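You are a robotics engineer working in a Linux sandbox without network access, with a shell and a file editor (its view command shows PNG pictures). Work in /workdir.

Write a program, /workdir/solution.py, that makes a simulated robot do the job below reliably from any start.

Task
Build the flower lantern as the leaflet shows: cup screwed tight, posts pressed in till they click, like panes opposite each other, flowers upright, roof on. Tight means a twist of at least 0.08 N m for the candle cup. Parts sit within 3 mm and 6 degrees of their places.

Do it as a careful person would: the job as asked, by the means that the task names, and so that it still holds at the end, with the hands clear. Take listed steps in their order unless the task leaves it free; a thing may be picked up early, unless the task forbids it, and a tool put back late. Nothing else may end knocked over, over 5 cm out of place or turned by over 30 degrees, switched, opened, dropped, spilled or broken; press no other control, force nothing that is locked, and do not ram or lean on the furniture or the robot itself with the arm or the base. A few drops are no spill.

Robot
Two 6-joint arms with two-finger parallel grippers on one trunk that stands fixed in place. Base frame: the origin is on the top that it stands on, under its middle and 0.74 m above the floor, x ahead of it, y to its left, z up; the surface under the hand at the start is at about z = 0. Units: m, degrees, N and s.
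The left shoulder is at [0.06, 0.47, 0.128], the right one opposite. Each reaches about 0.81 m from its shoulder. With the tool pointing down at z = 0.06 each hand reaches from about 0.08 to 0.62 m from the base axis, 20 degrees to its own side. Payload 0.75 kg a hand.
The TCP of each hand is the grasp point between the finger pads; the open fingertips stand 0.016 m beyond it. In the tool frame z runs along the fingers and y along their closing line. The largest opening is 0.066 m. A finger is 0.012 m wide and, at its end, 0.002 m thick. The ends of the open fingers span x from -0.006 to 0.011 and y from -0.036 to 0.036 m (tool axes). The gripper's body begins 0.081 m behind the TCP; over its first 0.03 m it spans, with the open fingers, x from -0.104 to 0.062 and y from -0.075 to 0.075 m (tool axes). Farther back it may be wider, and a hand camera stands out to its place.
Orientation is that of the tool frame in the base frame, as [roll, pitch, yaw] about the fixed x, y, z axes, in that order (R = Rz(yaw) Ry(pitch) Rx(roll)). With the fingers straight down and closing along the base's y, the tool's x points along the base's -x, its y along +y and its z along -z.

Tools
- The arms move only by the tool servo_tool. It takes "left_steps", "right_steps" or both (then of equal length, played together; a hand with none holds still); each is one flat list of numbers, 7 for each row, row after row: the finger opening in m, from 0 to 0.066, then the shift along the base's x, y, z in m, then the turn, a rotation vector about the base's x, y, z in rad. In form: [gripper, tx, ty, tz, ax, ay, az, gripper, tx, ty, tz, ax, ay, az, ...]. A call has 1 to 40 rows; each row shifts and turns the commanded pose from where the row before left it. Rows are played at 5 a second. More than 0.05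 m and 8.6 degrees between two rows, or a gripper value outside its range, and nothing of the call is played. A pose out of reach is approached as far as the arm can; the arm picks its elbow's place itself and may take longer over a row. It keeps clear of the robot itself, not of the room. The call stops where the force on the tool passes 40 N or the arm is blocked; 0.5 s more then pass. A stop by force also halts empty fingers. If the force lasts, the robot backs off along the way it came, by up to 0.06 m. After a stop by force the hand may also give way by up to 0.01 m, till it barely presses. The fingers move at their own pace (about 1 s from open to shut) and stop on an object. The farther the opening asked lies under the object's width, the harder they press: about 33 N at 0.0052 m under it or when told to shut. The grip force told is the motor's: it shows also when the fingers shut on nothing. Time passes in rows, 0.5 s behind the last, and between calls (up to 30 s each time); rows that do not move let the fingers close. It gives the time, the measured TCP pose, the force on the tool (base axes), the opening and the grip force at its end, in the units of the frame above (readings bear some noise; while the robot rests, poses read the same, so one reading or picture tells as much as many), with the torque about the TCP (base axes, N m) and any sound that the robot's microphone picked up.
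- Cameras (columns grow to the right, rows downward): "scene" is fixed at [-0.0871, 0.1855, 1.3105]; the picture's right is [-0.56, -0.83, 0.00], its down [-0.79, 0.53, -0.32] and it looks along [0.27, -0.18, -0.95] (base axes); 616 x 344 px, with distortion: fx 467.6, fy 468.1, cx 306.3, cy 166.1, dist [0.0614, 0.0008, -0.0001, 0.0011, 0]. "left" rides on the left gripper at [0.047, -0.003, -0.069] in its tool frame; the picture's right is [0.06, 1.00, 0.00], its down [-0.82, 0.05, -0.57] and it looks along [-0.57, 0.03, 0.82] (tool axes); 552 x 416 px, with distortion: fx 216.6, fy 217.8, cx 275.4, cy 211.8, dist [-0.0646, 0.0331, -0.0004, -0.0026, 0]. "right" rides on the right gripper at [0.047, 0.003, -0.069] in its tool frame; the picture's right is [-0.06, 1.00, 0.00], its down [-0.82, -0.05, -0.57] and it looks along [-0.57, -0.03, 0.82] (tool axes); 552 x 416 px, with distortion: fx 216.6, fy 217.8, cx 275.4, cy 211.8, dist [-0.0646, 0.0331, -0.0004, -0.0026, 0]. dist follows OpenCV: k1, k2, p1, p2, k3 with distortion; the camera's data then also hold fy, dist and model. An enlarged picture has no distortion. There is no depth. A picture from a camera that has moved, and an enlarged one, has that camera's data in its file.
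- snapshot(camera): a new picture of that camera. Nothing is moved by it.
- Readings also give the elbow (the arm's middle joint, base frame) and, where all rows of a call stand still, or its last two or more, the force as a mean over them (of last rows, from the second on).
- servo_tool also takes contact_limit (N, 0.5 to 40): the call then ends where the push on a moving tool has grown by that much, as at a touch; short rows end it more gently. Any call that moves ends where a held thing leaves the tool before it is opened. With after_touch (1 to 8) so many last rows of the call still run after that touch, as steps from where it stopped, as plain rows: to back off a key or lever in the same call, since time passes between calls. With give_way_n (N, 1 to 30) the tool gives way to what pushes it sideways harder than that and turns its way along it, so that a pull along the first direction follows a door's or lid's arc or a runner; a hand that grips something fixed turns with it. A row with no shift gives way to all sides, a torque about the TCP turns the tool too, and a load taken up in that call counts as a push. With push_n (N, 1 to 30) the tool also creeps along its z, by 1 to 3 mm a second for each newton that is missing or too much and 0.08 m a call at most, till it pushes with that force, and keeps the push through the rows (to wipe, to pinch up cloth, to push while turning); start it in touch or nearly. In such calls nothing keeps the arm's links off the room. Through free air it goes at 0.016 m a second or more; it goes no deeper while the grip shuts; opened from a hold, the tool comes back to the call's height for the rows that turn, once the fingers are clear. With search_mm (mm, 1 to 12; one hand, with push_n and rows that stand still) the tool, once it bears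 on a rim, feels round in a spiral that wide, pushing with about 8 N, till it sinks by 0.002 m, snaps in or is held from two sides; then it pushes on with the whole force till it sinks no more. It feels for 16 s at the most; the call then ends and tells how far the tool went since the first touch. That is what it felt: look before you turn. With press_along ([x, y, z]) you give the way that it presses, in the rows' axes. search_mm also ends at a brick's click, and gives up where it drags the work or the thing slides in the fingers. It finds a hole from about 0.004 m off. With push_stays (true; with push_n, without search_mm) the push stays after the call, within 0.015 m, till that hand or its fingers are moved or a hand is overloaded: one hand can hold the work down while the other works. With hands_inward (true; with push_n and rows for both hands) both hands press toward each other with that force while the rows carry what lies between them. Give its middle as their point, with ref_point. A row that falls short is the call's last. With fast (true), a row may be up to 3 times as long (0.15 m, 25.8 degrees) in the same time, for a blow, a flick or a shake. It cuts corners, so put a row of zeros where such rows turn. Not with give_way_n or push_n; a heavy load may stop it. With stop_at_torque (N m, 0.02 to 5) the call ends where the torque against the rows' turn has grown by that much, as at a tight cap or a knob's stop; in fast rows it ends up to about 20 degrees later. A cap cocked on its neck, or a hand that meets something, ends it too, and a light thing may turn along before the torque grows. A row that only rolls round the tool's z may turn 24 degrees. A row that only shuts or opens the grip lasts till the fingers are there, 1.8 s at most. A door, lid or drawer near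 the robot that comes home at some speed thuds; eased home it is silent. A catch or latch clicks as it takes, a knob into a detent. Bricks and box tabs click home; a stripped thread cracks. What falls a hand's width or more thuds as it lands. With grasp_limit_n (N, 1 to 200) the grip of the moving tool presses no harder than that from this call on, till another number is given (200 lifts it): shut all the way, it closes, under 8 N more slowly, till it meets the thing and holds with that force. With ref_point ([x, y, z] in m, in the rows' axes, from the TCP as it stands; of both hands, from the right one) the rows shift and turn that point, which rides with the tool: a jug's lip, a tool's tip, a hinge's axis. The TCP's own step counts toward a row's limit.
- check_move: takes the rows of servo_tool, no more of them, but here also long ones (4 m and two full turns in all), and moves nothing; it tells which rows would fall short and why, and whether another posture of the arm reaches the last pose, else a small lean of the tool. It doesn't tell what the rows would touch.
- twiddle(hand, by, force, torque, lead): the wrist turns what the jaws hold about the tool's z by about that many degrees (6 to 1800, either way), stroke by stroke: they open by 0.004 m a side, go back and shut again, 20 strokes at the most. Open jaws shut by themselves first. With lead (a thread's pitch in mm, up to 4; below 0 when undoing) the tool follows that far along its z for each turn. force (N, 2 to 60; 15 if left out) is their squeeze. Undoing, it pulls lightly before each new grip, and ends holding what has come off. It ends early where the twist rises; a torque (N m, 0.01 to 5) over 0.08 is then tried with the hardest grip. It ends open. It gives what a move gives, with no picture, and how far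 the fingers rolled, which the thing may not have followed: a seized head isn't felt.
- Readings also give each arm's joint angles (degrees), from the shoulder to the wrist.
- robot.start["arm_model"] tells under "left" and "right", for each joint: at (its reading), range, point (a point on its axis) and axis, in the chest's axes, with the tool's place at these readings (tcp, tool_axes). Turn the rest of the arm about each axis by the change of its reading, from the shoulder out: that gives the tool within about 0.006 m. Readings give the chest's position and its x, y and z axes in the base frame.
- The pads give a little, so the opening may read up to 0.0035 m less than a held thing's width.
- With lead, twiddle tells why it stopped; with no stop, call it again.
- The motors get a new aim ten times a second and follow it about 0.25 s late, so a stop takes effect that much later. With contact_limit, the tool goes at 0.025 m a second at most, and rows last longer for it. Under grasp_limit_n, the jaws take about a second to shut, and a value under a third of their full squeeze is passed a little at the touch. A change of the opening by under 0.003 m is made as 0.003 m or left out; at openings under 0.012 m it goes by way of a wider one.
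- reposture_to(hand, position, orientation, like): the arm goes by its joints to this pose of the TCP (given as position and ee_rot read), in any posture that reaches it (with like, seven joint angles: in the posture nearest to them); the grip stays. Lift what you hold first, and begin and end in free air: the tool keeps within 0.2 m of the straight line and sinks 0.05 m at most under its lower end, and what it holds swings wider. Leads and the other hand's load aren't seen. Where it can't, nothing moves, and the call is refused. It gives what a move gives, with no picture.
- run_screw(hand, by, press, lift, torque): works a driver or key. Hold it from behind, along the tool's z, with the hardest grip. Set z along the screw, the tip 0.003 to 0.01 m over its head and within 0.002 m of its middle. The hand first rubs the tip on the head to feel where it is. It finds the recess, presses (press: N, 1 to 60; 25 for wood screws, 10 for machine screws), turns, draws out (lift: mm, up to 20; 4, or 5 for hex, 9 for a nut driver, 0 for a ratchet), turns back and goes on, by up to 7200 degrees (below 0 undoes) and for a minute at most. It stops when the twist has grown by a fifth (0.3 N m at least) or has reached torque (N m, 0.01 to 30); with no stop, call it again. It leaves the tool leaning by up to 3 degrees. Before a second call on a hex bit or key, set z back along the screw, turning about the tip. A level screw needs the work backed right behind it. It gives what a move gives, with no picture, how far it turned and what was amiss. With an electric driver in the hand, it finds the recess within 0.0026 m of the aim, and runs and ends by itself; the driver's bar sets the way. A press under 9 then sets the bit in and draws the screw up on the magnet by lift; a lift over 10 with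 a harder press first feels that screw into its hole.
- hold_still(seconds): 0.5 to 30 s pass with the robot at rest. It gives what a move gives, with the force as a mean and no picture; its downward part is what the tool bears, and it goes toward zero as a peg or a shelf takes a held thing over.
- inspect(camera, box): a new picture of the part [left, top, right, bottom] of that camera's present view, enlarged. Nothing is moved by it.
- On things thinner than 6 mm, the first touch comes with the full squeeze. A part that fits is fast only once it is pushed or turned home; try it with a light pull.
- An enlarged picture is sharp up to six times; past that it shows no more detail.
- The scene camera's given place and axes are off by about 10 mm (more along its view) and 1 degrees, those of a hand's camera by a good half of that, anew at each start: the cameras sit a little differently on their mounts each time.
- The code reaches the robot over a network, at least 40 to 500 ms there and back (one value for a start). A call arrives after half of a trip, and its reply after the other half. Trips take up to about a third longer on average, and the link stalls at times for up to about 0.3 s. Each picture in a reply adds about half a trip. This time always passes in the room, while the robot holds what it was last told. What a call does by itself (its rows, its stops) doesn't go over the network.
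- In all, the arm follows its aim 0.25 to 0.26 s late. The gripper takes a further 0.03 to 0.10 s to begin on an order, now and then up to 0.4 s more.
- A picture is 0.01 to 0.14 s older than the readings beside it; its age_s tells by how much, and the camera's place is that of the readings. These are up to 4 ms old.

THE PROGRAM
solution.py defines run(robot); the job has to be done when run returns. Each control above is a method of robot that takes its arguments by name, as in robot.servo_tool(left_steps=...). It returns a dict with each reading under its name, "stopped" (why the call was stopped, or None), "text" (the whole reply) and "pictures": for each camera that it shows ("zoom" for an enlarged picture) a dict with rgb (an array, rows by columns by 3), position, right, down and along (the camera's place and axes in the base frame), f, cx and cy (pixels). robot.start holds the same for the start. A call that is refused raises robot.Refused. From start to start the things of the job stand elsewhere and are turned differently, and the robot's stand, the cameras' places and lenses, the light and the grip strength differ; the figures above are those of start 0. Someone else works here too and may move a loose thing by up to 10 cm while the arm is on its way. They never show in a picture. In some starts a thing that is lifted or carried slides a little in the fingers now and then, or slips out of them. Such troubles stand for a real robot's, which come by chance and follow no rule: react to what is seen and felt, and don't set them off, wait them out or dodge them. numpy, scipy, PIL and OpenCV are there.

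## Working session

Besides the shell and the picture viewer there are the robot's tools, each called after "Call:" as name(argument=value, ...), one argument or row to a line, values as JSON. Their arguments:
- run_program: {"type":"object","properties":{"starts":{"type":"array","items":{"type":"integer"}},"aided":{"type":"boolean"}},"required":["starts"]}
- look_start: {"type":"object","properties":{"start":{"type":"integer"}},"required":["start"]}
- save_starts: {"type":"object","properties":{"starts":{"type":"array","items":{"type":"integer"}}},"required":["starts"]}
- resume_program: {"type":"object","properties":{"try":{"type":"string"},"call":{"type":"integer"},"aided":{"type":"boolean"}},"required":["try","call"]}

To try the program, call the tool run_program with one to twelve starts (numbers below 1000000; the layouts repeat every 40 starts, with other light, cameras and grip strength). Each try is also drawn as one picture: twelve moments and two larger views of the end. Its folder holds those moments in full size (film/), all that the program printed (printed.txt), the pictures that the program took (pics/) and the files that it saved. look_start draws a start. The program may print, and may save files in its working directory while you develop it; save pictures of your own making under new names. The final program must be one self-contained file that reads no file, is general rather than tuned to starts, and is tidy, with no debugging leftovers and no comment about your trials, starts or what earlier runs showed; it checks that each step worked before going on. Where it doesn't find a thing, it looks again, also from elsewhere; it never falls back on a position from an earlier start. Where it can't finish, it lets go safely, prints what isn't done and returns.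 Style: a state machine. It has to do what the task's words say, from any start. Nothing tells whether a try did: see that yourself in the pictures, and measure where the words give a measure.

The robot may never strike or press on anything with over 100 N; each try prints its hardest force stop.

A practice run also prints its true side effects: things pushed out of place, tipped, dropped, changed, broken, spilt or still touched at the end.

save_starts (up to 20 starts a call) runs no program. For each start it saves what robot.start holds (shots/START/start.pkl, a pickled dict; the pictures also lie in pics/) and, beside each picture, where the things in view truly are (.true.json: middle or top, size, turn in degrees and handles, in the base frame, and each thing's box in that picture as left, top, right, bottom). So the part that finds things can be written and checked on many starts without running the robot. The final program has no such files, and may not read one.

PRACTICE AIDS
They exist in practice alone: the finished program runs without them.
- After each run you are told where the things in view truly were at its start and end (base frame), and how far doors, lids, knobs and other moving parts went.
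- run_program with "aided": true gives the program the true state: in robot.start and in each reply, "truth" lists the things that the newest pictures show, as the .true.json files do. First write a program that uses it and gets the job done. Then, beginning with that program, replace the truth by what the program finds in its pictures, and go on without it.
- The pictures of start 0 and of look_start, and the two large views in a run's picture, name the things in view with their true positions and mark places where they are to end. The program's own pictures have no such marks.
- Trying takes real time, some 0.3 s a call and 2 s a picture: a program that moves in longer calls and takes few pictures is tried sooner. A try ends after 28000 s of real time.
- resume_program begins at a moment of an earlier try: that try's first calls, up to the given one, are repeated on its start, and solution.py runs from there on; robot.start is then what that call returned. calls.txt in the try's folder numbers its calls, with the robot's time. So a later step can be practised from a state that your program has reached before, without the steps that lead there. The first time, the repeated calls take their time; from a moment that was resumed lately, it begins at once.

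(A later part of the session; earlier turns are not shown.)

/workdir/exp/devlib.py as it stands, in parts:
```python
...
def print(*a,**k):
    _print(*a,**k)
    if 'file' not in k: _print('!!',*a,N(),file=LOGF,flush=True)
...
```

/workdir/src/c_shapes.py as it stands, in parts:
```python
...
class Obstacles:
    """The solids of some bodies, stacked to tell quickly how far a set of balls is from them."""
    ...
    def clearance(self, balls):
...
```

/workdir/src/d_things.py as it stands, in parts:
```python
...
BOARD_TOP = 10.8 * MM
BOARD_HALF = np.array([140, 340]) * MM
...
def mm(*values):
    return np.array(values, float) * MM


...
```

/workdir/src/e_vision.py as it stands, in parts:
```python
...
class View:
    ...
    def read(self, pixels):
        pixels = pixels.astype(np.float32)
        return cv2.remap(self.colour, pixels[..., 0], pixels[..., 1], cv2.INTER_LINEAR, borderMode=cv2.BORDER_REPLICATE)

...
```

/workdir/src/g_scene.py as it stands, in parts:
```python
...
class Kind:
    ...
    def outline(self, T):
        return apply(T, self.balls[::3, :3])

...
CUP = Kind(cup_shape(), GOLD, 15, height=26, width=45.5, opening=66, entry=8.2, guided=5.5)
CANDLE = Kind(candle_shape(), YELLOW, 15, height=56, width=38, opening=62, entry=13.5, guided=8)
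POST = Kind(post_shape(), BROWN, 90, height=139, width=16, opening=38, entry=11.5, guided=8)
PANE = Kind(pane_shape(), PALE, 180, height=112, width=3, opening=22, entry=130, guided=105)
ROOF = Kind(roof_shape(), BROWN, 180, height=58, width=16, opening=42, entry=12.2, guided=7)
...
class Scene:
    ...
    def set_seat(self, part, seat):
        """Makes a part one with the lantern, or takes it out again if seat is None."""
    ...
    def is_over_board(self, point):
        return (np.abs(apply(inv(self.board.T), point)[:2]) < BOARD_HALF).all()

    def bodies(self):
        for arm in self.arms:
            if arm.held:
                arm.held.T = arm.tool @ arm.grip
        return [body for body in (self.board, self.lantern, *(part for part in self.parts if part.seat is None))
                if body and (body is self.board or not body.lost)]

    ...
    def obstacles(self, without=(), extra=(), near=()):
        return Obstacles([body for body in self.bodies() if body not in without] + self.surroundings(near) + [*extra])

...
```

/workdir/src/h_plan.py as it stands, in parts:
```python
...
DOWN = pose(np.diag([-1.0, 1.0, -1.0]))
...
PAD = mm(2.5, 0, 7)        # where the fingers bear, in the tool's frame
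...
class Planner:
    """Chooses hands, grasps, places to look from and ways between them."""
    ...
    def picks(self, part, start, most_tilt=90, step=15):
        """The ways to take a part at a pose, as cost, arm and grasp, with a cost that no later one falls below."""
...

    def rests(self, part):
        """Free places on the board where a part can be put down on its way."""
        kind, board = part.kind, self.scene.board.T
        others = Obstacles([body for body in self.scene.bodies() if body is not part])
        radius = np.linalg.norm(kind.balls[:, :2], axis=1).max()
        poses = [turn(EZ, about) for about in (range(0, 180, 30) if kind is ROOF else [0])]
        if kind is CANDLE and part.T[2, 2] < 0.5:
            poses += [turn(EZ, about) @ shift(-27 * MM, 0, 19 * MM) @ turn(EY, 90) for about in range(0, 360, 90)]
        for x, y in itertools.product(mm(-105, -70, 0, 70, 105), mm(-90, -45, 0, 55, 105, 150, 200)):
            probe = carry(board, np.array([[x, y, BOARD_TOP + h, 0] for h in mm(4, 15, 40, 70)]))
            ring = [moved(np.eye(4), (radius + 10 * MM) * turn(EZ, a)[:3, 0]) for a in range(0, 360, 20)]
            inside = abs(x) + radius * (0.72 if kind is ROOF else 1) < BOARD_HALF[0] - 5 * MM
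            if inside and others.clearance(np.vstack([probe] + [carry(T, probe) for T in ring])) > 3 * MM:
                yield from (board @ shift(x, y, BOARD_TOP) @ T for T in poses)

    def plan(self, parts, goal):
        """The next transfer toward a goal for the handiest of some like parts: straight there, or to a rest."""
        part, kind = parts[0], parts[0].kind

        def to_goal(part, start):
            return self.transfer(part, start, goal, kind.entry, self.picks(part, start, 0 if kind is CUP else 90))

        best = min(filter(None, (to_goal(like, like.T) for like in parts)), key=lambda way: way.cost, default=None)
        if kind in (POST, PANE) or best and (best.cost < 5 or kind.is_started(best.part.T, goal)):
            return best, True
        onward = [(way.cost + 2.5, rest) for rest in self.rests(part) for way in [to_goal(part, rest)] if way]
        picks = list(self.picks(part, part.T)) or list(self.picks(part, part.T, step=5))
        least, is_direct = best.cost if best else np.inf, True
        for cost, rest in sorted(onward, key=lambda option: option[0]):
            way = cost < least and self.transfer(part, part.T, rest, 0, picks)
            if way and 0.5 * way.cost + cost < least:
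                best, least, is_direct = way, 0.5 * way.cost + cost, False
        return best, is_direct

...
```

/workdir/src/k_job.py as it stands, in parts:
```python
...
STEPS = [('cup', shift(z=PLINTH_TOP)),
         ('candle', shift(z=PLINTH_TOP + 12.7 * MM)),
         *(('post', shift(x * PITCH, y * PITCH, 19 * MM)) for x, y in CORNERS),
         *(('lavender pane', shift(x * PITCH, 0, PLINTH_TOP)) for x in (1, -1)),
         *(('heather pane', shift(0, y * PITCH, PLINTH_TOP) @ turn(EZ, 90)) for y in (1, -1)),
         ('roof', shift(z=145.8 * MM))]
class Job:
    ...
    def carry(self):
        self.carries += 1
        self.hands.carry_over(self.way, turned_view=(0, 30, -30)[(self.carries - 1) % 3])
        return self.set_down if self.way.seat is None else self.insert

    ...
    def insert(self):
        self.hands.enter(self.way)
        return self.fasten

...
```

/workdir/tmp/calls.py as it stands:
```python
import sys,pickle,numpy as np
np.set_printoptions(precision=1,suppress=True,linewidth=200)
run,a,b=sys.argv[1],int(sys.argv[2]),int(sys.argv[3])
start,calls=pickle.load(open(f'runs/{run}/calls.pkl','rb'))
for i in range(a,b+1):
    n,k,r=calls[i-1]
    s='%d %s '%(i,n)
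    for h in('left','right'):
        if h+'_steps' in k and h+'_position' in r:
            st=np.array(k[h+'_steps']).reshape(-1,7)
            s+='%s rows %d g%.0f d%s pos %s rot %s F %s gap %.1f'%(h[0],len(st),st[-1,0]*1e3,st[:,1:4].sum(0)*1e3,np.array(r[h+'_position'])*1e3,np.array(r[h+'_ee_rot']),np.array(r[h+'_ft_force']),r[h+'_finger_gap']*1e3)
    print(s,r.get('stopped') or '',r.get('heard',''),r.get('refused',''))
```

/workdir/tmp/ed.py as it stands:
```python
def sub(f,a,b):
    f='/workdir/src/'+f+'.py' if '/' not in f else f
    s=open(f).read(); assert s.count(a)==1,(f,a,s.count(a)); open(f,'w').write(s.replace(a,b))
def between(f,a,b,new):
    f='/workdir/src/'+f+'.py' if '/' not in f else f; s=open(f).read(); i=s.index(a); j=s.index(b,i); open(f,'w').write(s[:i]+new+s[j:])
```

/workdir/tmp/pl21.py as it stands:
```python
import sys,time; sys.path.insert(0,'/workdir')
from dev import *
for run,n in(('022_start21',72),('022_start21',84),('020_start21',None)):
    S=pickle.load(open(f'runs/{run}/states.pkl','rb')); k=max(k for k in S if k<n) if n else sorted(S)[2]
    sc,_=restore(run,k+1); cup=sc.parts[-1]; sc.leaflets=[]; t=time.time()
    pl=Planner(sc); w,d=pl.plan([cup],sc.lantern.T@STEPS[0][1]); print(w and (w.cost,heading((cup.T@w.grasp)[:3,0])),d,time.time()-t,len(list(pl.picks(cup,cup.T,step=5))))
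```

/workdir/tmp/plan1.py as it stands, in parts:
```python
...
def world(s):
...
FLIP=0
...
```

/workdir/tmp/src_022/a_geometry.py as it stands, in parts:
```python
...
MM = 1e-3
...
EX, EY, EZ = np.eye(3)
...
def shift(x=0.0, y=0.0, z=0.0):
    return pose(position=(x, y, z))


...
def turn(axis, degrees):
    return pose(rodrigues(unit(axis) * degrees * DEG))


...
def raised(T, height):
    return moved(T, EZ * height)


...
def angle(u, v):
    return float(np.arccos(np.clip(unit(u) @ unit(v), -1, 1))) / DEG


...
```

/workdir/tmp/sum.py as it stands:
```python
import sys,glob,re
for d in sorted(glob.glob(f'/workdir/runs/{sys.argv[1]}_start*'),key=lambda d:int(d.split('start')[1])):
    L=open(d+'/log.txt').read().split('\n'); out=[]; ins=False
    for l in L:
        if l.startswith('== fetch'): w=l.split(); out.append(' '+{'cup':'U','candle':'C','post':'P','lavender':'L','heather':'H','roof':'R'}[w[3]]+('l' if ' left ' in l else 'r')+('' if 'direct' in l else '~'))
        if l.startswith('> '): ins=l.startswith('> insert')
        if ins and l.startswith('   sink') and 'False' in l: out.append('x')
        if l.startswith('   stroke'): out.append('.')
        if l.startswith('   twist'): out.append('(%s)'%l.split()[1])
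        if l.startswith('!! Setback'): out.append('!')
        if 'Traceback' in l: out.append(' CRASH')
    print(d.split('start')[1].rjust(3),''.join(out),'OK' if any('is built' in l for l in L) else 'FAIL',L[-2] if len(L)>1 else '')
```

```bash
cd /workdir && python tmp/sum.py 023 && for s in 13 15 26; do echo "--- $s"; grep -n -B6 -A14 "Setback" runs/023_start$s/log.txt | cut -c1-190 | head -64; done
```

```text
  5  Ul....(0.22) Cl Pl Pl Pl Pl Lr Lr Hl Hr Rl OK cpu 100 wall 1408
  7  Ur....(0.2) Cl Plxxx Plxx Pl Pl Lr Lr Hr Hr Rl OK cpu 93 wall 1417
 13  Ul! Ul....(0.24) Cl Pl Pl Pl Pl Lr Lrx Hl Hr Rl OK cpu 106 wall 1572
 15  Ul....(0.18).(0.21)! Cl Pl Pl Pl Pl Lrx Lr Hl Hr Rl OK cpu 96 wall 1448
 18  Ul~ Ur....(0.21) Cl Pl Plxx Pl Pl Lr Lr Hr Hrx Rl OK cpu 101 wall 1508
 19  Ul~ Ur....(0.25) Cr Pl Pl Pl Pl Lr Lr Hr Hr Rl OK cpu 102 wall 1479
 20  Ul! Ul~ Ul....(0.24) Cl Pl Pl Plx Plx Lr Lr Hl Hr Rl OK cpu 113 wall 1573
 21  Ul~ Ul....(0.16).(0.33) Cl Pl Pl Pl Pl Ll Lrx Hl Hrx Rl OK cpu 112 wall 1629
 23  Ul~ Ur....(0.29) Cl Pl Pl Pl Pl Lr Lr Hr Hr Rl OK cpu 105 wall 1456
 24  Ul....(0.22) Cl Pl Pl Pl Pl Lr Lrxxxx Hr Hr Rl OK cpu 92 wall 1477
 26 ! Ul~ Ur! Ur....(0.2) Cr Plxxxx Plx Pl Pl Lr Lr Hr Hr Rl OK cpu 107 wall 1766
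 27  Ul....(0.25) Cl Pl Pl Pl Pl Lrx Lr Hl Hr Rl OK cpu 89 wall 1302
--- 13
9-== fetch #69 cup left direct cost 1.0 tilt 0 short 0
10-   calib #73 l 0.2/0.1 159/176 pl 0.93 [-0.1, -0.1, -0.0]
11-   measure cup #73 [-0.1, -0.7, 0.5, -1.5, 0.4, -0.0] sup 0.67 n 420
12-   picked #78 gap 44.8 grip 24.7
13-> carry #80 t 194.0
14-    #82 servo_tool STOP stopped in row 8 (left hand): the held thing left the tool; the commanded pose is now the measured one []
15:!! Setback in "carry": stopped in row 8 (left hand): the held thing left the tool; the commanded pose is now the measured one #82
16-> recover #82 t 206.7
17-> search #88 t 214.1
18-   calib #92 l 0.5/0.1 280/313 pl 0.82 [0.1, -0.2, -0.0]
19-   calib #95 l 0.3/0.0 280/305 pl 0.91 [0.0, -0.2, -0.0]
20-   calib #98 l 0.2/0.0 316/351 pl 0.93 [-0.1, -0.3, 0.1]
21-   found cup #98 [525.35 241.17  -7.2 ] tilt 9 sup 0.87/102 score 1.33
22-   calib #102 l 0.3/0.1 183/194 pl 0.00 [-0.1, -0.3, 0.1]
23-   calib #106 l 0.3/0.1 337/393 pl 0.00 [-0.1, -0.3, 0.1]
24-   found cup #106 [523.91 244.89  -2.49] tilt 1 sup 0.78/835 score 1.24
25-== fetch #106 cup left direct cost 1.1 tilt 0 short 0
26-   calib #113 l 0.0/0.0 22/22 pl 0.00 [-0.1, -0.3, 0.1]
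27-   measure cup #113 [-0.3, -0.3, -1.1, -3.3, 0.3, 0.0] sup 0.67 n 423
28-   picked #123 gap 45.1 grip 24.6
29-> carry #125 t 302.3
--- 15
47-   measure cup #225 [-0.0, -0.0, 0.0, -0.0, 0.0, 0.0] sup 0.68 n 826
48-RESULT cup #225 [0.3, 0.2, 0.7, 0.6, 0.6, -11.2]
49-!! The cup is in place. #225
50-   calib #230 l 0.7/0.1 128/155 pl 0.00 [0.5, -0.7, 0.3]
51-   calib #235 l 0.0/0.0 14/14 pl 0.00 [0.5, -0.7, 0.3]
52-   found candle #235 None
53:!! Setback in "choose": the candle is not where it was #235
54-> recover #235 t 474.1
55-> search #239 t 481.0
56-   calib #242 l 0.3/0.1 238/262 pl 0.92 [0.5, -0.9, 0.2]
57-   calib #245 l 0.3/0.1 157/170 pl 0.91 [0.3, -1.0, 0.2]
58-   calib #248 l 0.7/0.1 276/306 pl 0.99 [0.3, -1.1, 0.2]
59-   found candle #248 [ 86.65 117.43  -2.63] tilt 1 sup 0.96/67 score 1.42
60-   calib #252 l 0.0/0.0 0/0 pl 0.00 [0.3, -1.1, 0.2]
61-   calib #256 l 0.0/0.0 56/58 pl 0.95 [0.6, -1.1, 0.1]
62-   found candle #256 [ 88.07 117.66  -0.23] tilt 1 sup 0.83/590 score 1.22
63-   wick 0.31
64-   wick 0.00
65-== fetch #256 candle left direct cost 0.0 tilt 0 short 0
66-   calib #262 l 0.0/0.0 0/0 pl 0.00 [0.6, -1.1, 0.1]
67-   measure candle #262 [0.6, 0.8, 0.5, 0.4, -0.4, -0.0] sup 0.81 n 396
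--- 26
3-   found roof #60 [322.14  86.65  10.92] tilt 0 sup 0.93/511 score 1.39
4-   found candle #60 [175.63   4.49  11.04] tilt 1 sup 0.95/127 score 1.41
5-   found cup #60 [119.83 278.35  -2.85] tilt 17 sup 0.86/138 score 1.26
6-   calib #64 l 1.5/0.4 440/509 pl 0.00 [-0.0, -0.2, 0.0]
7-   calib #68 l 1.2/0.3 191/213 pl 0.00 [-0.0, -0.2, 0.0]
8-   found cup #68 None
9:!! Setback in "choose": the cup is not where it was #68
10-> recover #68 t 170.0
11-> search #72 t 179.2
12-   calib #76 l 0.2/0.1 204/221 pl 0.89 [0.0, -0.2, 0.0]
13-   calib #79 l 0.4/0.1 279/320 pl 0.74 [0.1, -0.3, 0.0]
14-   calib #82 l 0.1/0.0 332/381 pl 0.93 [0.0, -0.3, -0.0]
15-   found cup #82 [120.52 281.78  -6.45] tilt 11 sup 0.84/69 score 1.30
16-   calib #86 l 0.7/0.1 367/378 pl 0.00 [0.0, -0.3, -0.0]
17-   calib #90 l 0.5/0.2 203/225 pl 0.00 [0.0, -0.3, -0.0]
18-   found cup #90 [124.02 281.94  -0.47] tilt 0 sup 0.80/843 score 1.23
19-== fetch #90 cup left rest cost 1.2 tilt 15 short 0
20-   calib #94 l 0.6/0.1 208/216 pl 0.00 [0.0, -0.3, -0.0]
21-   measure cup #94 [1.6, 0.3, 0.6, 0.9, -2.2, 0.0] sup 0.58 n 405
22-   picked #99 gap 44.1 grip 33.0
23-> carry #101 t 257.0
--
34-> set_down #116 t 285.1
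35-   sink #123 False 0.5,-1.2,8.7|-0 0.4,-0.2,6.6|2 0.5,0.5,3.9|2 -0.0,0.2,0.5|2 -0.1,0.3,-1.7|7 -0.2,0.3,-1.8|12 -0.1,0.3,-1.8|17 (7)
36-== fetch #126 cup right direct cost 1.2 tilt 0 short 0
37-   calib #131 r 0.4/0.1 470/545 pl 0.65 [0.1, -0.4, 0.0]
38-   LOW roof #131 [0.5, 0.3, -0.3, 1.4, -2.4, -3.8] sup 0.11 n 90
39-   measure cup #131 [0.5, 1.3, -2.3, 0.8, -0.6, -0.0] sup 0.71 n 420
40:!! Setback in "fetch": the roof is not where it was #131
41-> recover #131 t 315.8
42-> search #135 t 322.1
43-   calib #140 l 0.2/0.1 253/281 pl 0.88 [0.1, -0.3, 0.0]
44-   calib #143 l 0.1/0.0 264/287 pl 0.95 [-0.1, -0.2, -0.0]
45-   calib #146 l 0.1/0.0 297/311 pl 1.00 [-0.1, -0.2, -0.0]
46-   found roof #146 [294.27 138.6   10.63] tilt 0 sup 0.94/453 score 1.40
47-== fetch #146 cup right direct cost 1.4 tilt 0 short 0
48-   calib #152 r 0.4/0.0 87/110 pl 0.79 [-0.0, -0.3, -0.0]
49-   measure cup #152 [-0.3, -1.8, 4.2, -2.0, 1.0, 0.0] sup 0.68 n 440
50-   picked #158 gap 44.4 grip 32.7
51-> carry #161 t 389.2
52-   hover #163 True  (0)
53-   calib #169 r 0.5/0.0 340/397 l 0.4/0.2 403/438 pl 0.88 [-0.1, 0.1, 0.0]
54-   measure cup #169 [0.2, 0.1, -0.5, 0.4, -1.1, -0.0] sup 0.68 n 640
```

```bash
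cd /workdir && for s in 7 26; do echo "--- $s"; awk '/== fetch.*post/{n++} n==1' runs/023_start$s/log.txt | cut -c1-330; done; echo "--- 24"; awk '/== fetch.*lavender/{n++} /== fetch.*heather/{n=9} n==2' runs/023_start24/log.txt | cut -c1-330
```

```text
--- 7
== fetch #265 post left direct cost 1.9 tilt 40 short 0
   calib #271 l 1.1/0.1 607/677 pl 0.00 [1.9, 0.2, -1.5]
   measure post #271 [-0.1, 0.0, 0.3, -0.0, 0.0, -0.1] sup 0.89 n 230
   picked #276 gap 15.2 grip 32.9
> carry #278 t 559.9
   hover #282 True 0.5,0.1,22.2|1 (1)
   calib #288 l 0.7/0.1 262/278 r 0.7/0.1 337/377 pl 0.95 [2.1, -0.3, -1.5]
   measure post #288 [-1.6, -2.7, -1.1, -1.1, 1.0, 1.4] sup 0.81 n 530
   hover #289 True 0.6,-0.5,22.8|-2 (1)
   calib #295 l 0.5/0.1 250/276 r 0.6/0.1 336/374 pl 0.92 [2.1, -0.3, -1.4]
   measure post #295 [0.6, 0.2, -0.1, 0.1, -0.2, 0.2] sup 0.82 n 528
> insert #295 t 587.3
   hover #304 True 0.1,0.7,18.1|2 -0.4,1.1,19.9|0 (9)
   sink #317 False 0.7,-0.4,16.5|-1 0.5,-0.0,14.3|1 -1.0,0.8,13.9|-4 -0.2,-0.3,16.9|-2 0.6,-0.5,18.0|-3 2.5,-2.0,17.9|1 -0.4,0.7,17.5|-3 -0.3,0.2,14.6|-2 1.6,-1.4,11.2|6 2.0,-1.7,11.2|8 1.8,-1.8,11.1|7 0.9,0.1,11.1|6 0.6,0.4,11.0|10 (13)
   calib #325 l 0.5/0.0 248/277 r 0.5/0.1 330/366 pl 0.90 [2.0, -0.4, -1.4]
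   measure post #325 [4.1, 3.7, 0.5, 1.8, -1.7, -0.7] sup 0.77 n 545
   hover #326 True -0.4,0.5,22.1|1 (1)
   sink #329 False -1.3,-0.0,11.3|3 -0.5,-0.8,11.2|6 -0.3,-1.0,11.2|7 (3)
   calib #337 l 0.4/0.1 267/281 r 0.4/0.1 322/366 pl 0.95 [2.1, -0.4, -1.5]
   measure post #337 [0.3, 2.2, -0.2, 1.2, -0.0, -0.1] sup 0.74 n 558
   hover #340 True -1.0,0.1,14.4|-0 0.5,-0.4,25.6|2 (3)
   sink #355 False 0.3,-0.1,26.1|1 0.4,0.6,28.1|-2 0.9,0.0,29.5|-2 1.1,-1.0,32.4|-3 1.5,-0.4,30.0|2 0.6,1.8,20.2|2 0.3,0.8,18.4|2 -0.6,-0.4,12.3|2 -0.6,-1.9,11.2|5 -0.4,-1.9,11.2|5 -1.4,1.3,11.4|-2 -0.1,0.3,11.2|-0 -0.1,-0.4,11.1|3 0.8,-2.5,11.2|7 1.1,-3.6,11.1|11 (15)
   calib #364 l 0.5/0.1 319/350 r 0.3/0.1 321/366 pl 0.86 [2.1, -0.4, -1.4]
   measure post #364 [-3.8, 3.1, -0.0, 1.9, 1.5, 0.1] sup 0.75 n 574
   hover #366 True -2.3,-0.9,10.8|0 -0.0,-0.9,20.7|0 (2)
   sink #378 True 0.0,1.0,18.2|0 1.3,0.3,17.7|0 1.0,1.0,16.1|-1 -0.7,-1.0,16.1|1 -0.7,-1.1,16.2|-0 1.7,0.5,15.6|-0 0.6,-1.2,15.7|1 -1.3,-0.3,15.2|-2 -0.2,-0.3,15.1|2 2.4,0.6,13.2|3 1.7,1.3,10.8|2 0.7,0.3,6.9|3 (12)
> press #378 t 652.9
    #394 servo_tool  [('heard', 'snap')]
   press #394 None 0.5,-0.7,5.8|3 0.5,0.1,2.3|1 0.3,0.3,0.2|4 0.4,-0.6,0.0|4 0.6,-2.0,-0.2|5 0.6,-1.9,-0.3|8 0.5,-1.9,-0.3|9 0.1,-1.8,-0.1|10 -0.2,-1.1,-0.1|11 -0.2,-1.0,-0.1|15 -0.3,-0.9,-0.1|17 -0.1,-1.1,-0.3|16 0.2,-1.8,-0.3|16 0.1,-1.4,-0.4|18 -0.5,-0.5,-0.5|18 -0.1,-0.4,-1.3|19 (16)
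> check #394 t 666.0
   calib #403 l 0.4/0.1 478/548 r 0.4/0.1 308/344 pl 0.82 [1.9, -0.3, -1.4]
   measure post #403 [-1.1, -0.4, 1.1, -0.1, 0.3, -0.5] sup 0.91 n 899
   measure post #403 [-1.1, -0.4, -0.4, -0.1, 0.3, -0.5] sup 0.91 n 900
   measure post #403 [-0.0, -0.0, 0.0, -0.0, 0.0, -0.0] sup 0.91 n 900
RESULT post #403 [-0.1, -0.3, -0.4, 0.0, 0.1, -0.6]
!! The post is in place. #403
--- 26
== fetch #322 post left direct cost 1.1 tilt 30 short 0
   calib #328 l 1.3/0.1 614/675 pl 0.00 [2.0, 3.6, -0.2]
   measure post #328 [-0.1, 0.0, 0.5, -0.0, 0.0, -0.1] sup 0.86 n 162
   picked #333 gap 15.0 grip 33.3
> carry #335 t 804.9
   hover #339 True 0.1,0.2,27.3|-3 (1)
   calib #345 l 0.7/0.1 177/220 r 1.0/0.1 535/574 pl 0.84 [1.8, 3.2, -0.2]
   measure post #345 [2.9, -1.6, -0.3, -0.8, -1.6, 0.8] sup 0.86 n 437
   hover #347 True -2.0,-0.7,24.0|-3 0.6,0.2,23.8|-3 (2)
   calib #353 l 0.5/0.1 185/228 r 0.9/0.1 533/579 pl 0.83 [1.8, 3.1, -0.2]
   measure post #353 [0.5, 0.5, 0.1, 0.2, -0.2, -0.1] sup 0.89 n 444
> insert #353 t 837.9
   hover #353 True  (0)
   sink #361 False 0.0,-0.0,19.0|2 -0.1,-0.1,14.9|3 0.9,-1.3,12.0|8 1.2,-1.1,11.8|8 -0.5,1.7,12.1|-2 -0.5,1.3,11.8|1 0.4,-0.6,11.8|3 1.3,-3.9,11.9|10 (8)
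   calib #369 l 0.5/0.1 178/214 r 0.7/0.0 517/577 pl 0.84 [1.8, 3.0, -0.1]
   measure post #369 [-1.3, 6.0, 0.3, 3.2, 0.9, -0.3] sup 0.89 n 446
   hover #373 True -1.4,1.1,21.4|-5 0.3,-1.0,23.6|1 (4)
   sink #385 False 0.7,-0.6,21.6|1 1.2,0.0,20.5|2 1.9,-0.1,19.9|1 -0.0,0.0,15.3|2 -0.3,0.0,15.5|-1 -0.2,-0.4,16.0|-0 0.2,0.7,15.7|-3 1.1,-1.2,16.2|2 1.1,-0.7,14.5|1 -0.2,-0.4,11.8|3 -0.4,-2.2,11.5|9 -0.4,-2.2,11.5|8 (12)
   calib #393 l 0.3/0.1 196/227 r 0.6/0.0 514/565 pl 0.87 [1.7, 3.1, -0.2]
   measure post #393 [-0.9, 3.0, 0.2, 1.6, 0.4, 0.1] sup 0.88 n 453
   hover #396 True 0.7,0.7,18.6|-0 1.0,-0.2,26.2|2 (3)
   sink #411 False 1.4,0.1,23.8|1 0.9,0.8,22.3|-1 0.3,-0.1,22.6|1 -2.8,-1.2,20.8|1 -1.0,-0.2,18.5|3 -0.4,-0.3,16.6|2 -0.4,-0.1,16.5|-2 -0.2,0.0,16.5|0 2.2,0.6,15.8|-2 1.3,0.3,13.1|-2 0.0,-0.9,11.4|4 0.9,-3.4,11.3|10 0.6,-2.8,11.3|4 0.2,-1.2,11.4|7 0.1,-1.1,11.4|11 (15)
   calib #420 l 0.4/0.0 204/241 r 0.5/0.0 530/574 pl 0.89 [1.8, 3.1, -0.2]
   measure post #420 [-0.2, -0.1, 0.5, -0.0, 0.1, -0.1] sup 0.87 n 456
   hover #422 True -0.6,-1.8,26.1|3 0.4,-0.5,25.2|-0 (2)
   sink #429 False 0.5,0.1,23.4|2 0.0,2.0,16.3|3 0.9,0.9,16.4|2 0.4,-1.6,14.2|4 -0.3,-3.0,11.9|8 -0.3,-3.0,12.0|4 -0.0,-2.4,11.8|10 (7)
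   calib #438 l 0.4/0.1 220/262 r 0.4/0.0 528/576 pl 0.87 [1.7, 3.1, -0.2]
   measure post #438 [-0.3, 0.4, -0.0, 0.3, 0.2, 0.0] sup 0.88 n 462
   hover #439 True 0.8,0.1,23.4|3 (1)
   sink #442 True 1.2,1.1,13.5|2 1.4,0.3,8.3|2 1.1,0.5,6.1|1 (3)
> press #442 t 934.7
    #461 servo_tool  [('heard', 'snap')]
   press #461 None 0.9,0.2,1.0|-2 0.9,0.2,1.2|1 1.1,-1.1,1.1|5 0.7,-0.3,1.0|-1 0.7,-0.3,0.9|6 0.6,0.0,1.2|0 0.6,0.1,1.2|4 0.3,-0.8,1.1|4 0.2,-1.2,1.1|9 0.5,-3.1,0.7|13 0.5,-3.2,0.7|13 0.1,-2.1,0.8|14 0.0,-0.2,0.6|15 0.1,-0.2,0.5|14 0.2,-0.2,0.5|17 0.4,-1.3,0.4|19 0.4,-1.3,0.4|20 0.0,-1.1,0.3|19 0.4,-0.6,-0.5|21 (19)
> check #461 t 955.7
   calib #470 l 0.2/0.1 320/378 r 0.4/0.0 512/546 pl 0.85 [1.8, 3.1, -0.3]
   measure post #470 [-0.3, 0.5, 0.2, 0.3, -0.1, 0.4] sup 0.95 n 644
   measure post #470 [-0.3, 0.5, -0.2, 0.3, -0.1, 0.4] sup 0.95 n 644
   measure post #470 [0.0, 0.0, 0.0, 0.0, -0.0, 0.0] sup 0.95 n 644
RESULT post #470 [0.1, -0.2, -0.2, 0.0, 0.0, 0.5]
!! The post is in place. #470
--- 24
== fetch #568 lavender pane right direct cost 0.3 tilt 10 short 0
   calib #573 r 0.5/0.1 556/569 pl 0.00 [0.5, -0.6, -0.1]
   measure lavender pane #573 [0.1, -0.1, -0.2, -0.0, -0.0, 0.0] sup 0.98 n 207
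   picked #578 gap 2.1 grip 26.0
> carry #580 t 955.0
   hover #584 True 1.0,0.2,138.7|-1 (1)
   calib #590 r 0.3/0.0 319/417 l 0.3/0.1 725/824 pl 0.82 [0.4, -0.8, -0.2]
   measure lavender pane #590 [1.9, -1.1, -0.0, 1.2, -0.2, -0.2] sup 0.66 n 386
   measure lavender pane #590 [1.6, -0.2, -20.0, 0.8, -0.9, 0.1] sup 0.93 n 376
   hover #591 True -0.3,0.5,143.2|-8 (1)
   calib #597 r 0.6/0.1 284/354 l 0.2/0.0 761/824 pl 0.86 [0.4, -0.7, -0.1]
   measure lavender pane #597 [-0.1, -0.1, -0.6, -0.1, -0.0, -0.0] sup 0.90 n 434
> insert #597 t 981.5
   hover #597 True  (0)
   sink #611 False -1.5,2.3,139.1|6 -0.2,-0.0,127.5|7 -0.2,-1.0,124.0|6 1.3,-0.3,120.9|6 1.1,-0.3,118.8|6 0.2,-0.2,114.7|6 -1.3,-0.6,112.0|-4 -2.2,-1.7,118.1|-7 -0.5,-0.2,118.2|-2 -0.2,-0.2,116.5|2 0.9,-0.1,114.1|3 1.1,-1.7,111.2|-2 3.5,-2.0,111.1|2 5.1,-1.5,111.1|16 (14)
   calib #620 r 0.8/0.1 281/392 l 0.3/0.0 772/863 pl 0.81 [0.5, -0.7, -0.1]
   measure lavender pane #620 [-6.0, 2.5, 0.3, 1.5, 3.0, 0.2] sup 0.89 n 424
   hover #626 True -2.0,-0.0,141.9|-5 -0.7,0.5,143.5|4 (6)
   sink #641 False 0.5,0.8,140.6|5 0.6,-0.1,129.7|7 0.1,0.2,125.7|7 -0.1,0.1,122.6|6 -0.9,-0.5,118.9|6 -0.6,-0.7,118.4|6 -0.3,-0.3,114.1|6 -0.7,-0.3,112.0|6 -0.5,-0.4,111.1|-3 -0.4,-2.0,114.3|-8 -0.5,-1.7,113.5|-1 5.3,-0.3,111.5|12 0.5,-1.3,111.5|-2 0.5,-0.9,112.0|2 1.9,0.2,111.9|16 (15)
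   calib #651 r 0.6/0.1 403/485 l 0.2/0.0 775/836 pl 0.87 [0.6, -0.6, -0.2]
   measure lavender pane #651 [-0.5, -0.3, -0.4, -0.1, 0.5, -0.0] sup 0.91 n 433
   hover #651 True  (0)
   sink #669 False 0.7,-0.1,140.8|7 -0.6,-0.1,137.4|7 -1.2,0.2,135.1|7 -0.5,-0.0,130.1|7 0.2,0.6,129.6|5 0.7,0.5,123.9|6 -0.0,-0.9,121.0|7 -0.4,-0.5,118.2|6 -0.5,-0.5,115.7|6 -0.6,-0.4,112.0|5 -0.1,-1.1,111.6|-5 -1.2,-1.7,115.7|-7 -0.5,-1.4,114.1|-4 0.9,0.6,111.8|5 1.3,0.2,111.7|-3 1.6,-1.4,111.1|-0 4.0,-2.0,110.9|2 4.1,-1.9,110
   calib #677 r 0.8/0.1 420/521 l 0.2/0.1 787/866 pl 0.85 [0.6, -0.5, -0.2]
   measure lavender pane #677 [-0.1, 0.5, -3.0, 0.2, -0.0, -0.0] sup 0.80 n 433
   hover #689 False 0.9,-0.3,135.9|-2 0.0,-1.5,139.7|-4 (12)
   sink #691 False 0.2,-1.3,140.2|-0 2.2,2.4,138.8|8 (2)
   calib #699 r 0.2/0.0 403/518 l 0.1/0.0 793/858 pl 0.83 [0.5, -0.5, -0.2]
   measure lavender pane #699 [-0.0, 1.7, 2.8, 0.8, 0.0, 0.1] sup 0.93 n 394
   hover #704 True 1.3,1.4,142.0|8 -0.4,0.7,141.8|-5 (5)
   sink #720 True -0.5,0.3,141.9|6 -0.6,-0.0,135.0|8 -0.4,0.6,132.4|8 -0.8,0.3,129.2|7 0.7,0.5,126.3|7 -0.5,0.1,123.4|6 -0.9,-0.9,120.3|7 1.3,-1.1,120.4|5 1.3,-1.0,116.6|5 -0.3,-0.7,110.6|3 -1.2,-1.6,116.9|-7 -1.1,-1.5,117.1|-4 1.2,0.8,116.8|3 0.5,-0.4,109.4|4 -0.7,-0.7,108.0|-7 -0.7,-0.8,104.6|-8 (16)
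> lower #720 t 1082.0
   sink #735 False 0.8,-0.3,96.4|-8 0.5,-0.2,81.5|5 0.0,0.0,69.5|4 -0.3,-0.0,61.0|4 -0.4,-0.1,53.1|4 -0.4,0.1,51.4|4 0.1,-0.4,48.5|-4 0.6,1.0,42.7|3 0.2,1.0,36.3|3 -0.3,-0.2,28.0|3 -0.6,-0.2,19.1|3 -0.3,-0.6,8.4|2 -0.2,-0.9,-0.9|7 0.6,-0.4,-0.8|8 1.0,0.5,-1.0|12 (15)
> check #735 t 1094.5
   calib #744 r 0.2/0.0 607/678 l 0.2/0.1 831/957 pl 0.87 [0.6, -0.6, -0.2]
   measure lavender pane #744 [-0.7, -0.0, 1.2, -0.5, 0.1, 0.0] sup 0.96 n 285
   measure lavender pane #744 [-0.7, -0.0, 0.3, -0.5, 0.1, 0.0] sup 0.96 n 286
   measure lavender pane #744 [-0.0, -0.0, 0.3, -0.0, -0.1, 0.0] sup 0.96 n 289
RESULT lavender pane #744 [0.0, 0.0, 0.0, 0.0, 0.0, 0.0]
!! The lavender pane is in place. #744
```

```bash
cd /workdir && python tmp/calls.py 023_start13 78 83; python tmp/calls.py 022_start33 829 832; cat > tmp/lying.py <<'E'
import sys,time; sys.path.insert(0,'/workdir')
exec(open('tmp/plan1.py').read().split("FLIP=0")[0]); FLIP=0
rng=np.random.default_rng(int(sys.argv[1])); res=[]
for s in rng.permutation(40)[:int(sys.argv[2])]:
    sc,W=world(s); pl=Planner(sc); k=rng.integers(4)
    for name,seat in STEPS[:2+k]:
        ps=[p for p in sc.parts if p.name==name and p.seat is None]
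        if ps: sc.set_seat(ps[0],seat)
    p=[p for p in sc.parts if p.name=='post' and p.seat is None]
    for other in p[1:]: other.name='x'
    p=p[0]; out=[]
    for t in range(3):
        for _ in range(200):
            xy=rng.uniform((-0.2,0.05),(0.2,0.3)); T=W@shift(*xy,0)@turn(EZ,rng.uniform(0,360))@turn(EY,90)@shift(z=-0.07)
            T=raised(T,8*MM+BOARD_TOP*sc.is_over_board((W@shift(*xy))[:3,3]))
            if sc.obstacles([p,sc.board]).clearance(carry(raised(T,2*MM),POST.balls))>0 and Obstacles([sc.board]).clearance(carry(raised(T,2*MM),POST.balls))>0: break
        p.T=T; p.stored=False; t0=time.time(); goal=W@STEPS[2+k][1]; txt=''
        npick=len(list(pl.picks(p,p.T)))
        for leg in range(3):
            way,direct=pl.plan([p],goal)
            if way is None: txt+='NONE'; break
            txt+=f"{way.arm.hand[0]}{angle(way.grasp[:3,2],-EZ):.0f}({way.cost:.0f})"; p.T=way.goal
            if direct: break
            txt+='>'
        out.append(f'{txt}/{npick}/{time.time()-t0:.0f}s'); res.append(('NONE' in txt,npick==0))
    print(s,k,*out,flush=True)
print(np.mean(res,0))
E
export OMP_NUM_THREADS=1; python tmp/lying.py 0 14
```

```text
78 servo_tool l rows 2 g0 d[0. 0. 0.] pos [543.1 302.8  23.2] rot [-178.9   -1.    43.2] F [-0.4  0.4  4.7] gap 44.8   
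79 servo_tool l rows 5 g0 d[-0.1  0.3 33. ] pos [537.8 304.7  36.1] rot [-176.8    0.    43.5] F [ 1.7  0.9 -4.6] gap 44.8   
80 servo_tool l rows 3 g0 d[ 4.5 -1.4 20.5] pos [544.2 302.8  56.5] rot [-178.9   -1.2   43.5] F [ 0.  -0.2 -6.2] gap 44.8   
81 servo_tool r rows 34 g66 d[ -26.8  300.9 -108.7] pos [211.7 -69.8 204. ] rot [-174.1   37.1 -132.8] F [0.6 1.1 3.1] gap 65.5   
82 servo_tool l rows 19 g0 d[-220.6 -277.7   -1.8] pos [482.1 178.9  86.8] rot [-179.6   -1.6   26.9] F [ 4.3 -2.9  1.4] gap 0.0 stopped in row 8 (left hand): the held thing left the tool; the commanded pose is now the measured one  
83 servo_tool l rows 1 g0 d[ 2.7 -0.2  5.1] pos [482.4 178.8  89.3] rot [-179.5   -1.5   26.9] F [-5.9  3.6 -3.1] gap 0.0   
829 servo_tool r rows 1 g42 d[0.8 0.4 2.7] pos [418.   58.6  62.5] rot [-163.5   14.8  -80.7] F [1.8 3.6 0.1] gap 42.1   
830 servo_tool r rows 2 g0 d[0. 0. 0.] pos [418.   58.1  62.9] rot [-163.5   14.6  -80.8] F [-4.1 -6.  -0.6] gap 14.8   
831 servo_tool r rows 5 g0 d[ 0.1 -0.5 33. ] pos [417.9  57.5  82.6] rot [-163.9   14.1  -81. ] F [5.2 8.  1.4] gap 0.0 stopped in row 5 (right hand): the held thing left the tool; the commanded pose is now the measured one  
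832 servo_tool r rows 1 g0 d[ 1.  -1.6  0.2] pos [417.6  57.5  82.4] rot [-163.7   13.9  -80.8] F [-2.  -1.6 -0.1] gap 0.0   
11 2 NONE/0/0s NONE/0/0s NONE/0/0s
27 3 NONE/0/0s NONE/0/0s NONE/0/0s
4 3 NONE/0/0s NONE/0/0s NONE/0/0s
24 3 NONE/0/0s NONE/0/0s NONE/0/0s
23 3 NONE/0/0s NONE/0/0s NONE/0/0s
2 2 NONE/0/0s NONE/0/0s NONE/0/0s
3 1 NONE/0/0s NONE/0/0s NONE/0/0s
34 0 NONE/0/0s NONE/0/0s NONE/0/0s
18 2 NONE/0/0s NONE/0/0s NONE/0/0s
1 1 l40(3)/10/0s NONE/0/0s NONE/0/0s
10 3 NONE/0/0s NONE/0/0s NONE/0/0s
22 2 NONE/0/0s NONE/0/0s NONE/0/0s
20 1 NONE/0/0s l40(2)/10/0s NONE/0/0s
26 0 NONE/0/0s NONE/0/0s NONE/0/0s
[0.952 0.952]
```

```bash
cd /workdir && cp -r src tmp/src_023 && cat > tmp/e6.py <<'E'
from ed import *
between('h_plan',"@functools.lru_cache(maxsize=None)\ndef grasps","class Transfer:",'''@functools.lru_cache(maxsize=None)
def grasps(kind, step):
    """Poses of the tool in a part's frame, about step degrees apart, the most upright first.

    Each comes with its tilt from the part's axis, and with a cost if it holds the part by the fingertips only.
    """
    def up_to(most):
        return range(-(most // step) * step, most + 1, step)

    round_turns, square_turns, flat_turns = range(0, 360, step), range(0, 360, 90), (90, 270)
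    points, turns, tilts, rolls, pads = {
        CUP: ([(0, 0, 16)], round_turns, up_to(45), up_to(20), [PAD * EZ, PAD * EZ + mm(0, 0, 5.5)]),
        CANDLE: ([(0, 0, 35)], round_turns, up_to(90), [0], [PAD]),
        POST: ([(0, 0, 110)], square_turns, range(-90, 91, 10), [0], [PAD, PAD + mm(0, 0, 4.5)]),
        PANE: ([(0, y, 101) for y in (-18, 0, 18)], flat_turns, range(-70, 71, 10), [0], [PAD]),
        ROOF: ([(0, 0, 49.9)], flat_turns, range(-70, 71, 10), up_to(30), [PAD])}[kind]
    found = []
    for point, about, tilt, roll, (cost, pad) in itertools.product(points, turns, tilts, rolls, enumerate(pads)):
        G = shift(*mm(*point)) @ turn(EZ, about) @ turn(EX, roll) @ turn(EY, tilt) @ DOWN @ shift(*-pad)
        found.append((G, np.hypot(tilt, 1.5 * roll), cost))
    return sorted(found, key=lambda grasp: grasp[1])


''')
E
cd tmp && python e6.py && cd .. && export OMP_NUM_THREADS=1; python tmp/lying.py 0 14 & python tmp/pl21.py > tmp/o.txt; wait; cat tmp/o.txt
```

```text
11 2 r60(6)/12/0s l60(6)/7/0s NONE/0/0s
27 3 NONE/2/0s NONE/2/0s NONE/4/0s
4 3 l70(7)/3/0s l60(7)/8/0s l90(10)/2/0s
24 3 l50(5)/9/0s l60(6)/8/0s l50(6)/10/0s
23 3 l60(7)/7/0s NONE/0/0s l50(6)/6/0s
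2 2 l60(6)/8/0s l50(5)/8/0s r60(6)/13/0s
3 1 NONE/0/0s l60(7)/7/0s l50(5)/6/0s
34 0 l60(6)/7/0s NONE/3/0s l60(6)/4/0s
18 2 NONE/0/0s l60(6)/7/0s l60(6)/8/0s
1 1 l40(3)/24/0s l50(5)/11/0s l60(6)/8/0s
10 3 NONE/0/0s NONE/0/0s NONE/5/0s
22 2 l60(6)/14/0s NONE/0/0s l50(5)/9/0s
20 1 l50(6)/9/0s l40(2)/24/0s l50(5)/5/0s
26 0 r70(7)/7/0s l50(6)/9/0s l50(5)/7/0s
[0.286 0.167]
(np.float64(4.554515927173519), -35.37847840513221) False 14.243847370147705 9
(np.float64(4.332355404848389), 165.61619819355616) False 11.248812913894653 6
(np.float64(4.663786521500793), -35.67031641192591) False 11.970104932785034 7
```

```bash
cd /workdir && cat > tmp/e7.py <<'E'
from ed import *
sub('h_plan',"        POST: ([(0, 0, 110)], square_turns,","        POST: ([(0, 0, 110), (0, 0, 65)], square_turns,")
sub('h_plan',"np.hypot(tilt, 1.5 * roll), cost))","np.hypot(tilt, 1.5 * roll), cost + (points[0][2] - point[2]) / 15))")
sub('h_plan',"and with a cost if it holds the part by the fingertips only.","and with a cost if it holds the part low or by the fingertips.")
between('h_plan',"    def rests(self, part):","    def plan(self, parts",'''    def rests(self, part):
        """Free places on the board where a part can be put down on its way, standing or lying."""
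        kind, board = part.kind, self.scene.board.T
        others = Obstacles([body for body in self.scene.bodies() if body is not part])
        poses = [] if kind is POST else [turn(EZ, about) for about in range(0, kind.symmetry, 30)]
        if kind in (CANDLE, POST) and part.T[2, 2] < 0.5:
            lying = shift(-kind.height / 2, 0, kind.width / 2) @ turn(EY, 90)
            poses += [turn(EZ, about) @ lying for about in range(0, 360, 90)]
        for x, y, T in itertools.product(mm(-105, -70, 0, 70, 105), mm(-90, -45, 0, 55, 105, 150, 200), poses):
            T = shift(x, y, BOARD_TOP) @ T
            footprint = kind.outline(T)[:, :2]
            probes = [(*(point + side), BOARD_TOP + height, 0) for point in footprint
                      for side in mm((10, 0), (0, 10), (-10, 0), (0, -10)) for height in mm(4, 15, 40, 70)]
            if (np.abs(footprint) < BOARD_HALF - 5 * MM).all() and others.clearance(carry(board, np.array(probes))) > 3 * MM:
                yield board @ T

''')
sub('h_plan',"        if kind in (POST, PANE) or best and (best.cost < 5 or","        if kind is PANE or best and (kind is POST or best.cost < 5 or")
E
cd tmp && python e7.py && cd .. && export OMP_NUM_THREADS=1; python tmp/lying.py 0 14 & python tmp/plan1.py 11 2 6 9 10 12 16 18 19 21 22 26 28 33 > tmp/o.txt; wait; cat tmp/o.txt
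```

```text
11 2 r60(6)/24/0s l60(6)/16/0s NONE/0/4s
27 3 l50(10)/10/0s l80(10)>l50(5)/2/4s l80(9)>l50(5)/4/5s
4 3 l70(7)/7/0s l60(7)/17/0s l90(10)/9/0s
24 3 l50(5)/18/0s l60(6)/16/0s l50(6)/19/0s
23 3 l60(7)/17/0s NONE/0/4s l50(6)/7/0s
2 2 l60(6)/18/0s l50(5)/16/0s r60(6)/27/0s
3 1 l70(11)>l50(6)/8/4s l60(7)/14/0s l50(5)/12/0s
34 0 l60(6)/14/0s l90(11)>l50(5)/9/4s l60(6)/9/0s
18 2 l70(11)>l50(5)/4/4s l60(6)/16/0s l60(6)/17/0s
1 1 l40(3)/33/0s l50(5)/20/0s l60(6)/14/0s
10 3 l60(12)/7/0s l50(10)/12/0s l60(13)/14/0s
22 2 l60(6)/32/0s NONE/0/3s l50(5)/18/0s
20 1 l50(6)/17/0s l40(2)/33/0s l50(5)/10/0s
26 0 r70(7)/18/0s l50(6)/19/0s l50(5)/7/0s
[0.071 0.071]
2 [ 0.34 -0.04] 8 l0>r0 l75(5) l30 l20 l10 l0 r30 r10 r30 r10 l20 7
6 [ 0.36 -0.1 ] -4 l15>r0 l45 r50 l40 l30 l20 r10 r10 r20 r10 r25 8
9 [ 0.32 -0.12] 0 l0>r0 r90(7)>r30 r40 l40 l30 l20 r10 r0 r10 r0 r20 17
10 [ 0.29 -0.06] 3 l15>r0 r0 l30 l20 l10 l0 r10 r10 r20 r0 l20 6
12 [0.36 0.05] 0 l0 l90(9)>l30 l20 l10 l0 l0 r40^24 r30 l30 r40 l10 9
16 [ 0.31 -0.06] -4 l15>r0 l60(5)>r0 l40 l20 l20 l0 r10 r10 r30 r10 l25 12
18 [ 0.37 -0.03] -1 l0>r0 l15 l40 l20 l20 l0 r30 r10^8 r50^8 r20 l25 7
19 [ 0.32 -0.06] 0 l0>r0 r15 l40 l20 l10 l0 r10^8 r10 r30 r10 l25 8
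21 [0.36 0.11] 2 l25(5)>l0 l0 l10 l0 l0 l0 l30 r40^8 l10 r60^16(5) l0 14
22 [ 0.32 -0.05] 0 r0 l75(6)>l30 l30 l20 l10 l0 r20 r10 r30 r10 l25 10
26 [ 0.3  -0.07] 2 l0>r0 r0 l30 l30 l10 l0 r10 r10 r20 r0 l25 6
28 [ 0.35 -0.14] 2 l0>r0 l45 r40 r40 l40 l20 r10 r0 r10 r0 r20 9
33 [ 0.36 -0.12] 0 l0>r0 l30 r50 l40 l30 l20 r10 r10 r20 r0 r25 8
```

```bash
cd /workdir && wc -l src/*.py exp/devlib.py && cat mk.sh && diff -rq src tmp/src_023
```

```text
   142 src/a_geometry.py
    75 src/b_kinematics.py
   176 src/c_shapes.py
   132 src/d_things.py
   254 src/e_vision.py
   256 src/f_arm.py
   230 src/g_scene.py
   240 src/h_plan.py
   252 src/i_finder.py
   254 src/j_hands.py
   229 src/k_job.py
    86 exp/devlib.py
  2326 total
#!/bin/bash
cd /workdir; cat src/*.py "$@" > solution.py; python -m py_compile solution.py
Files src/h_plan.py and tmp/src_023/h_plan.py differ
```

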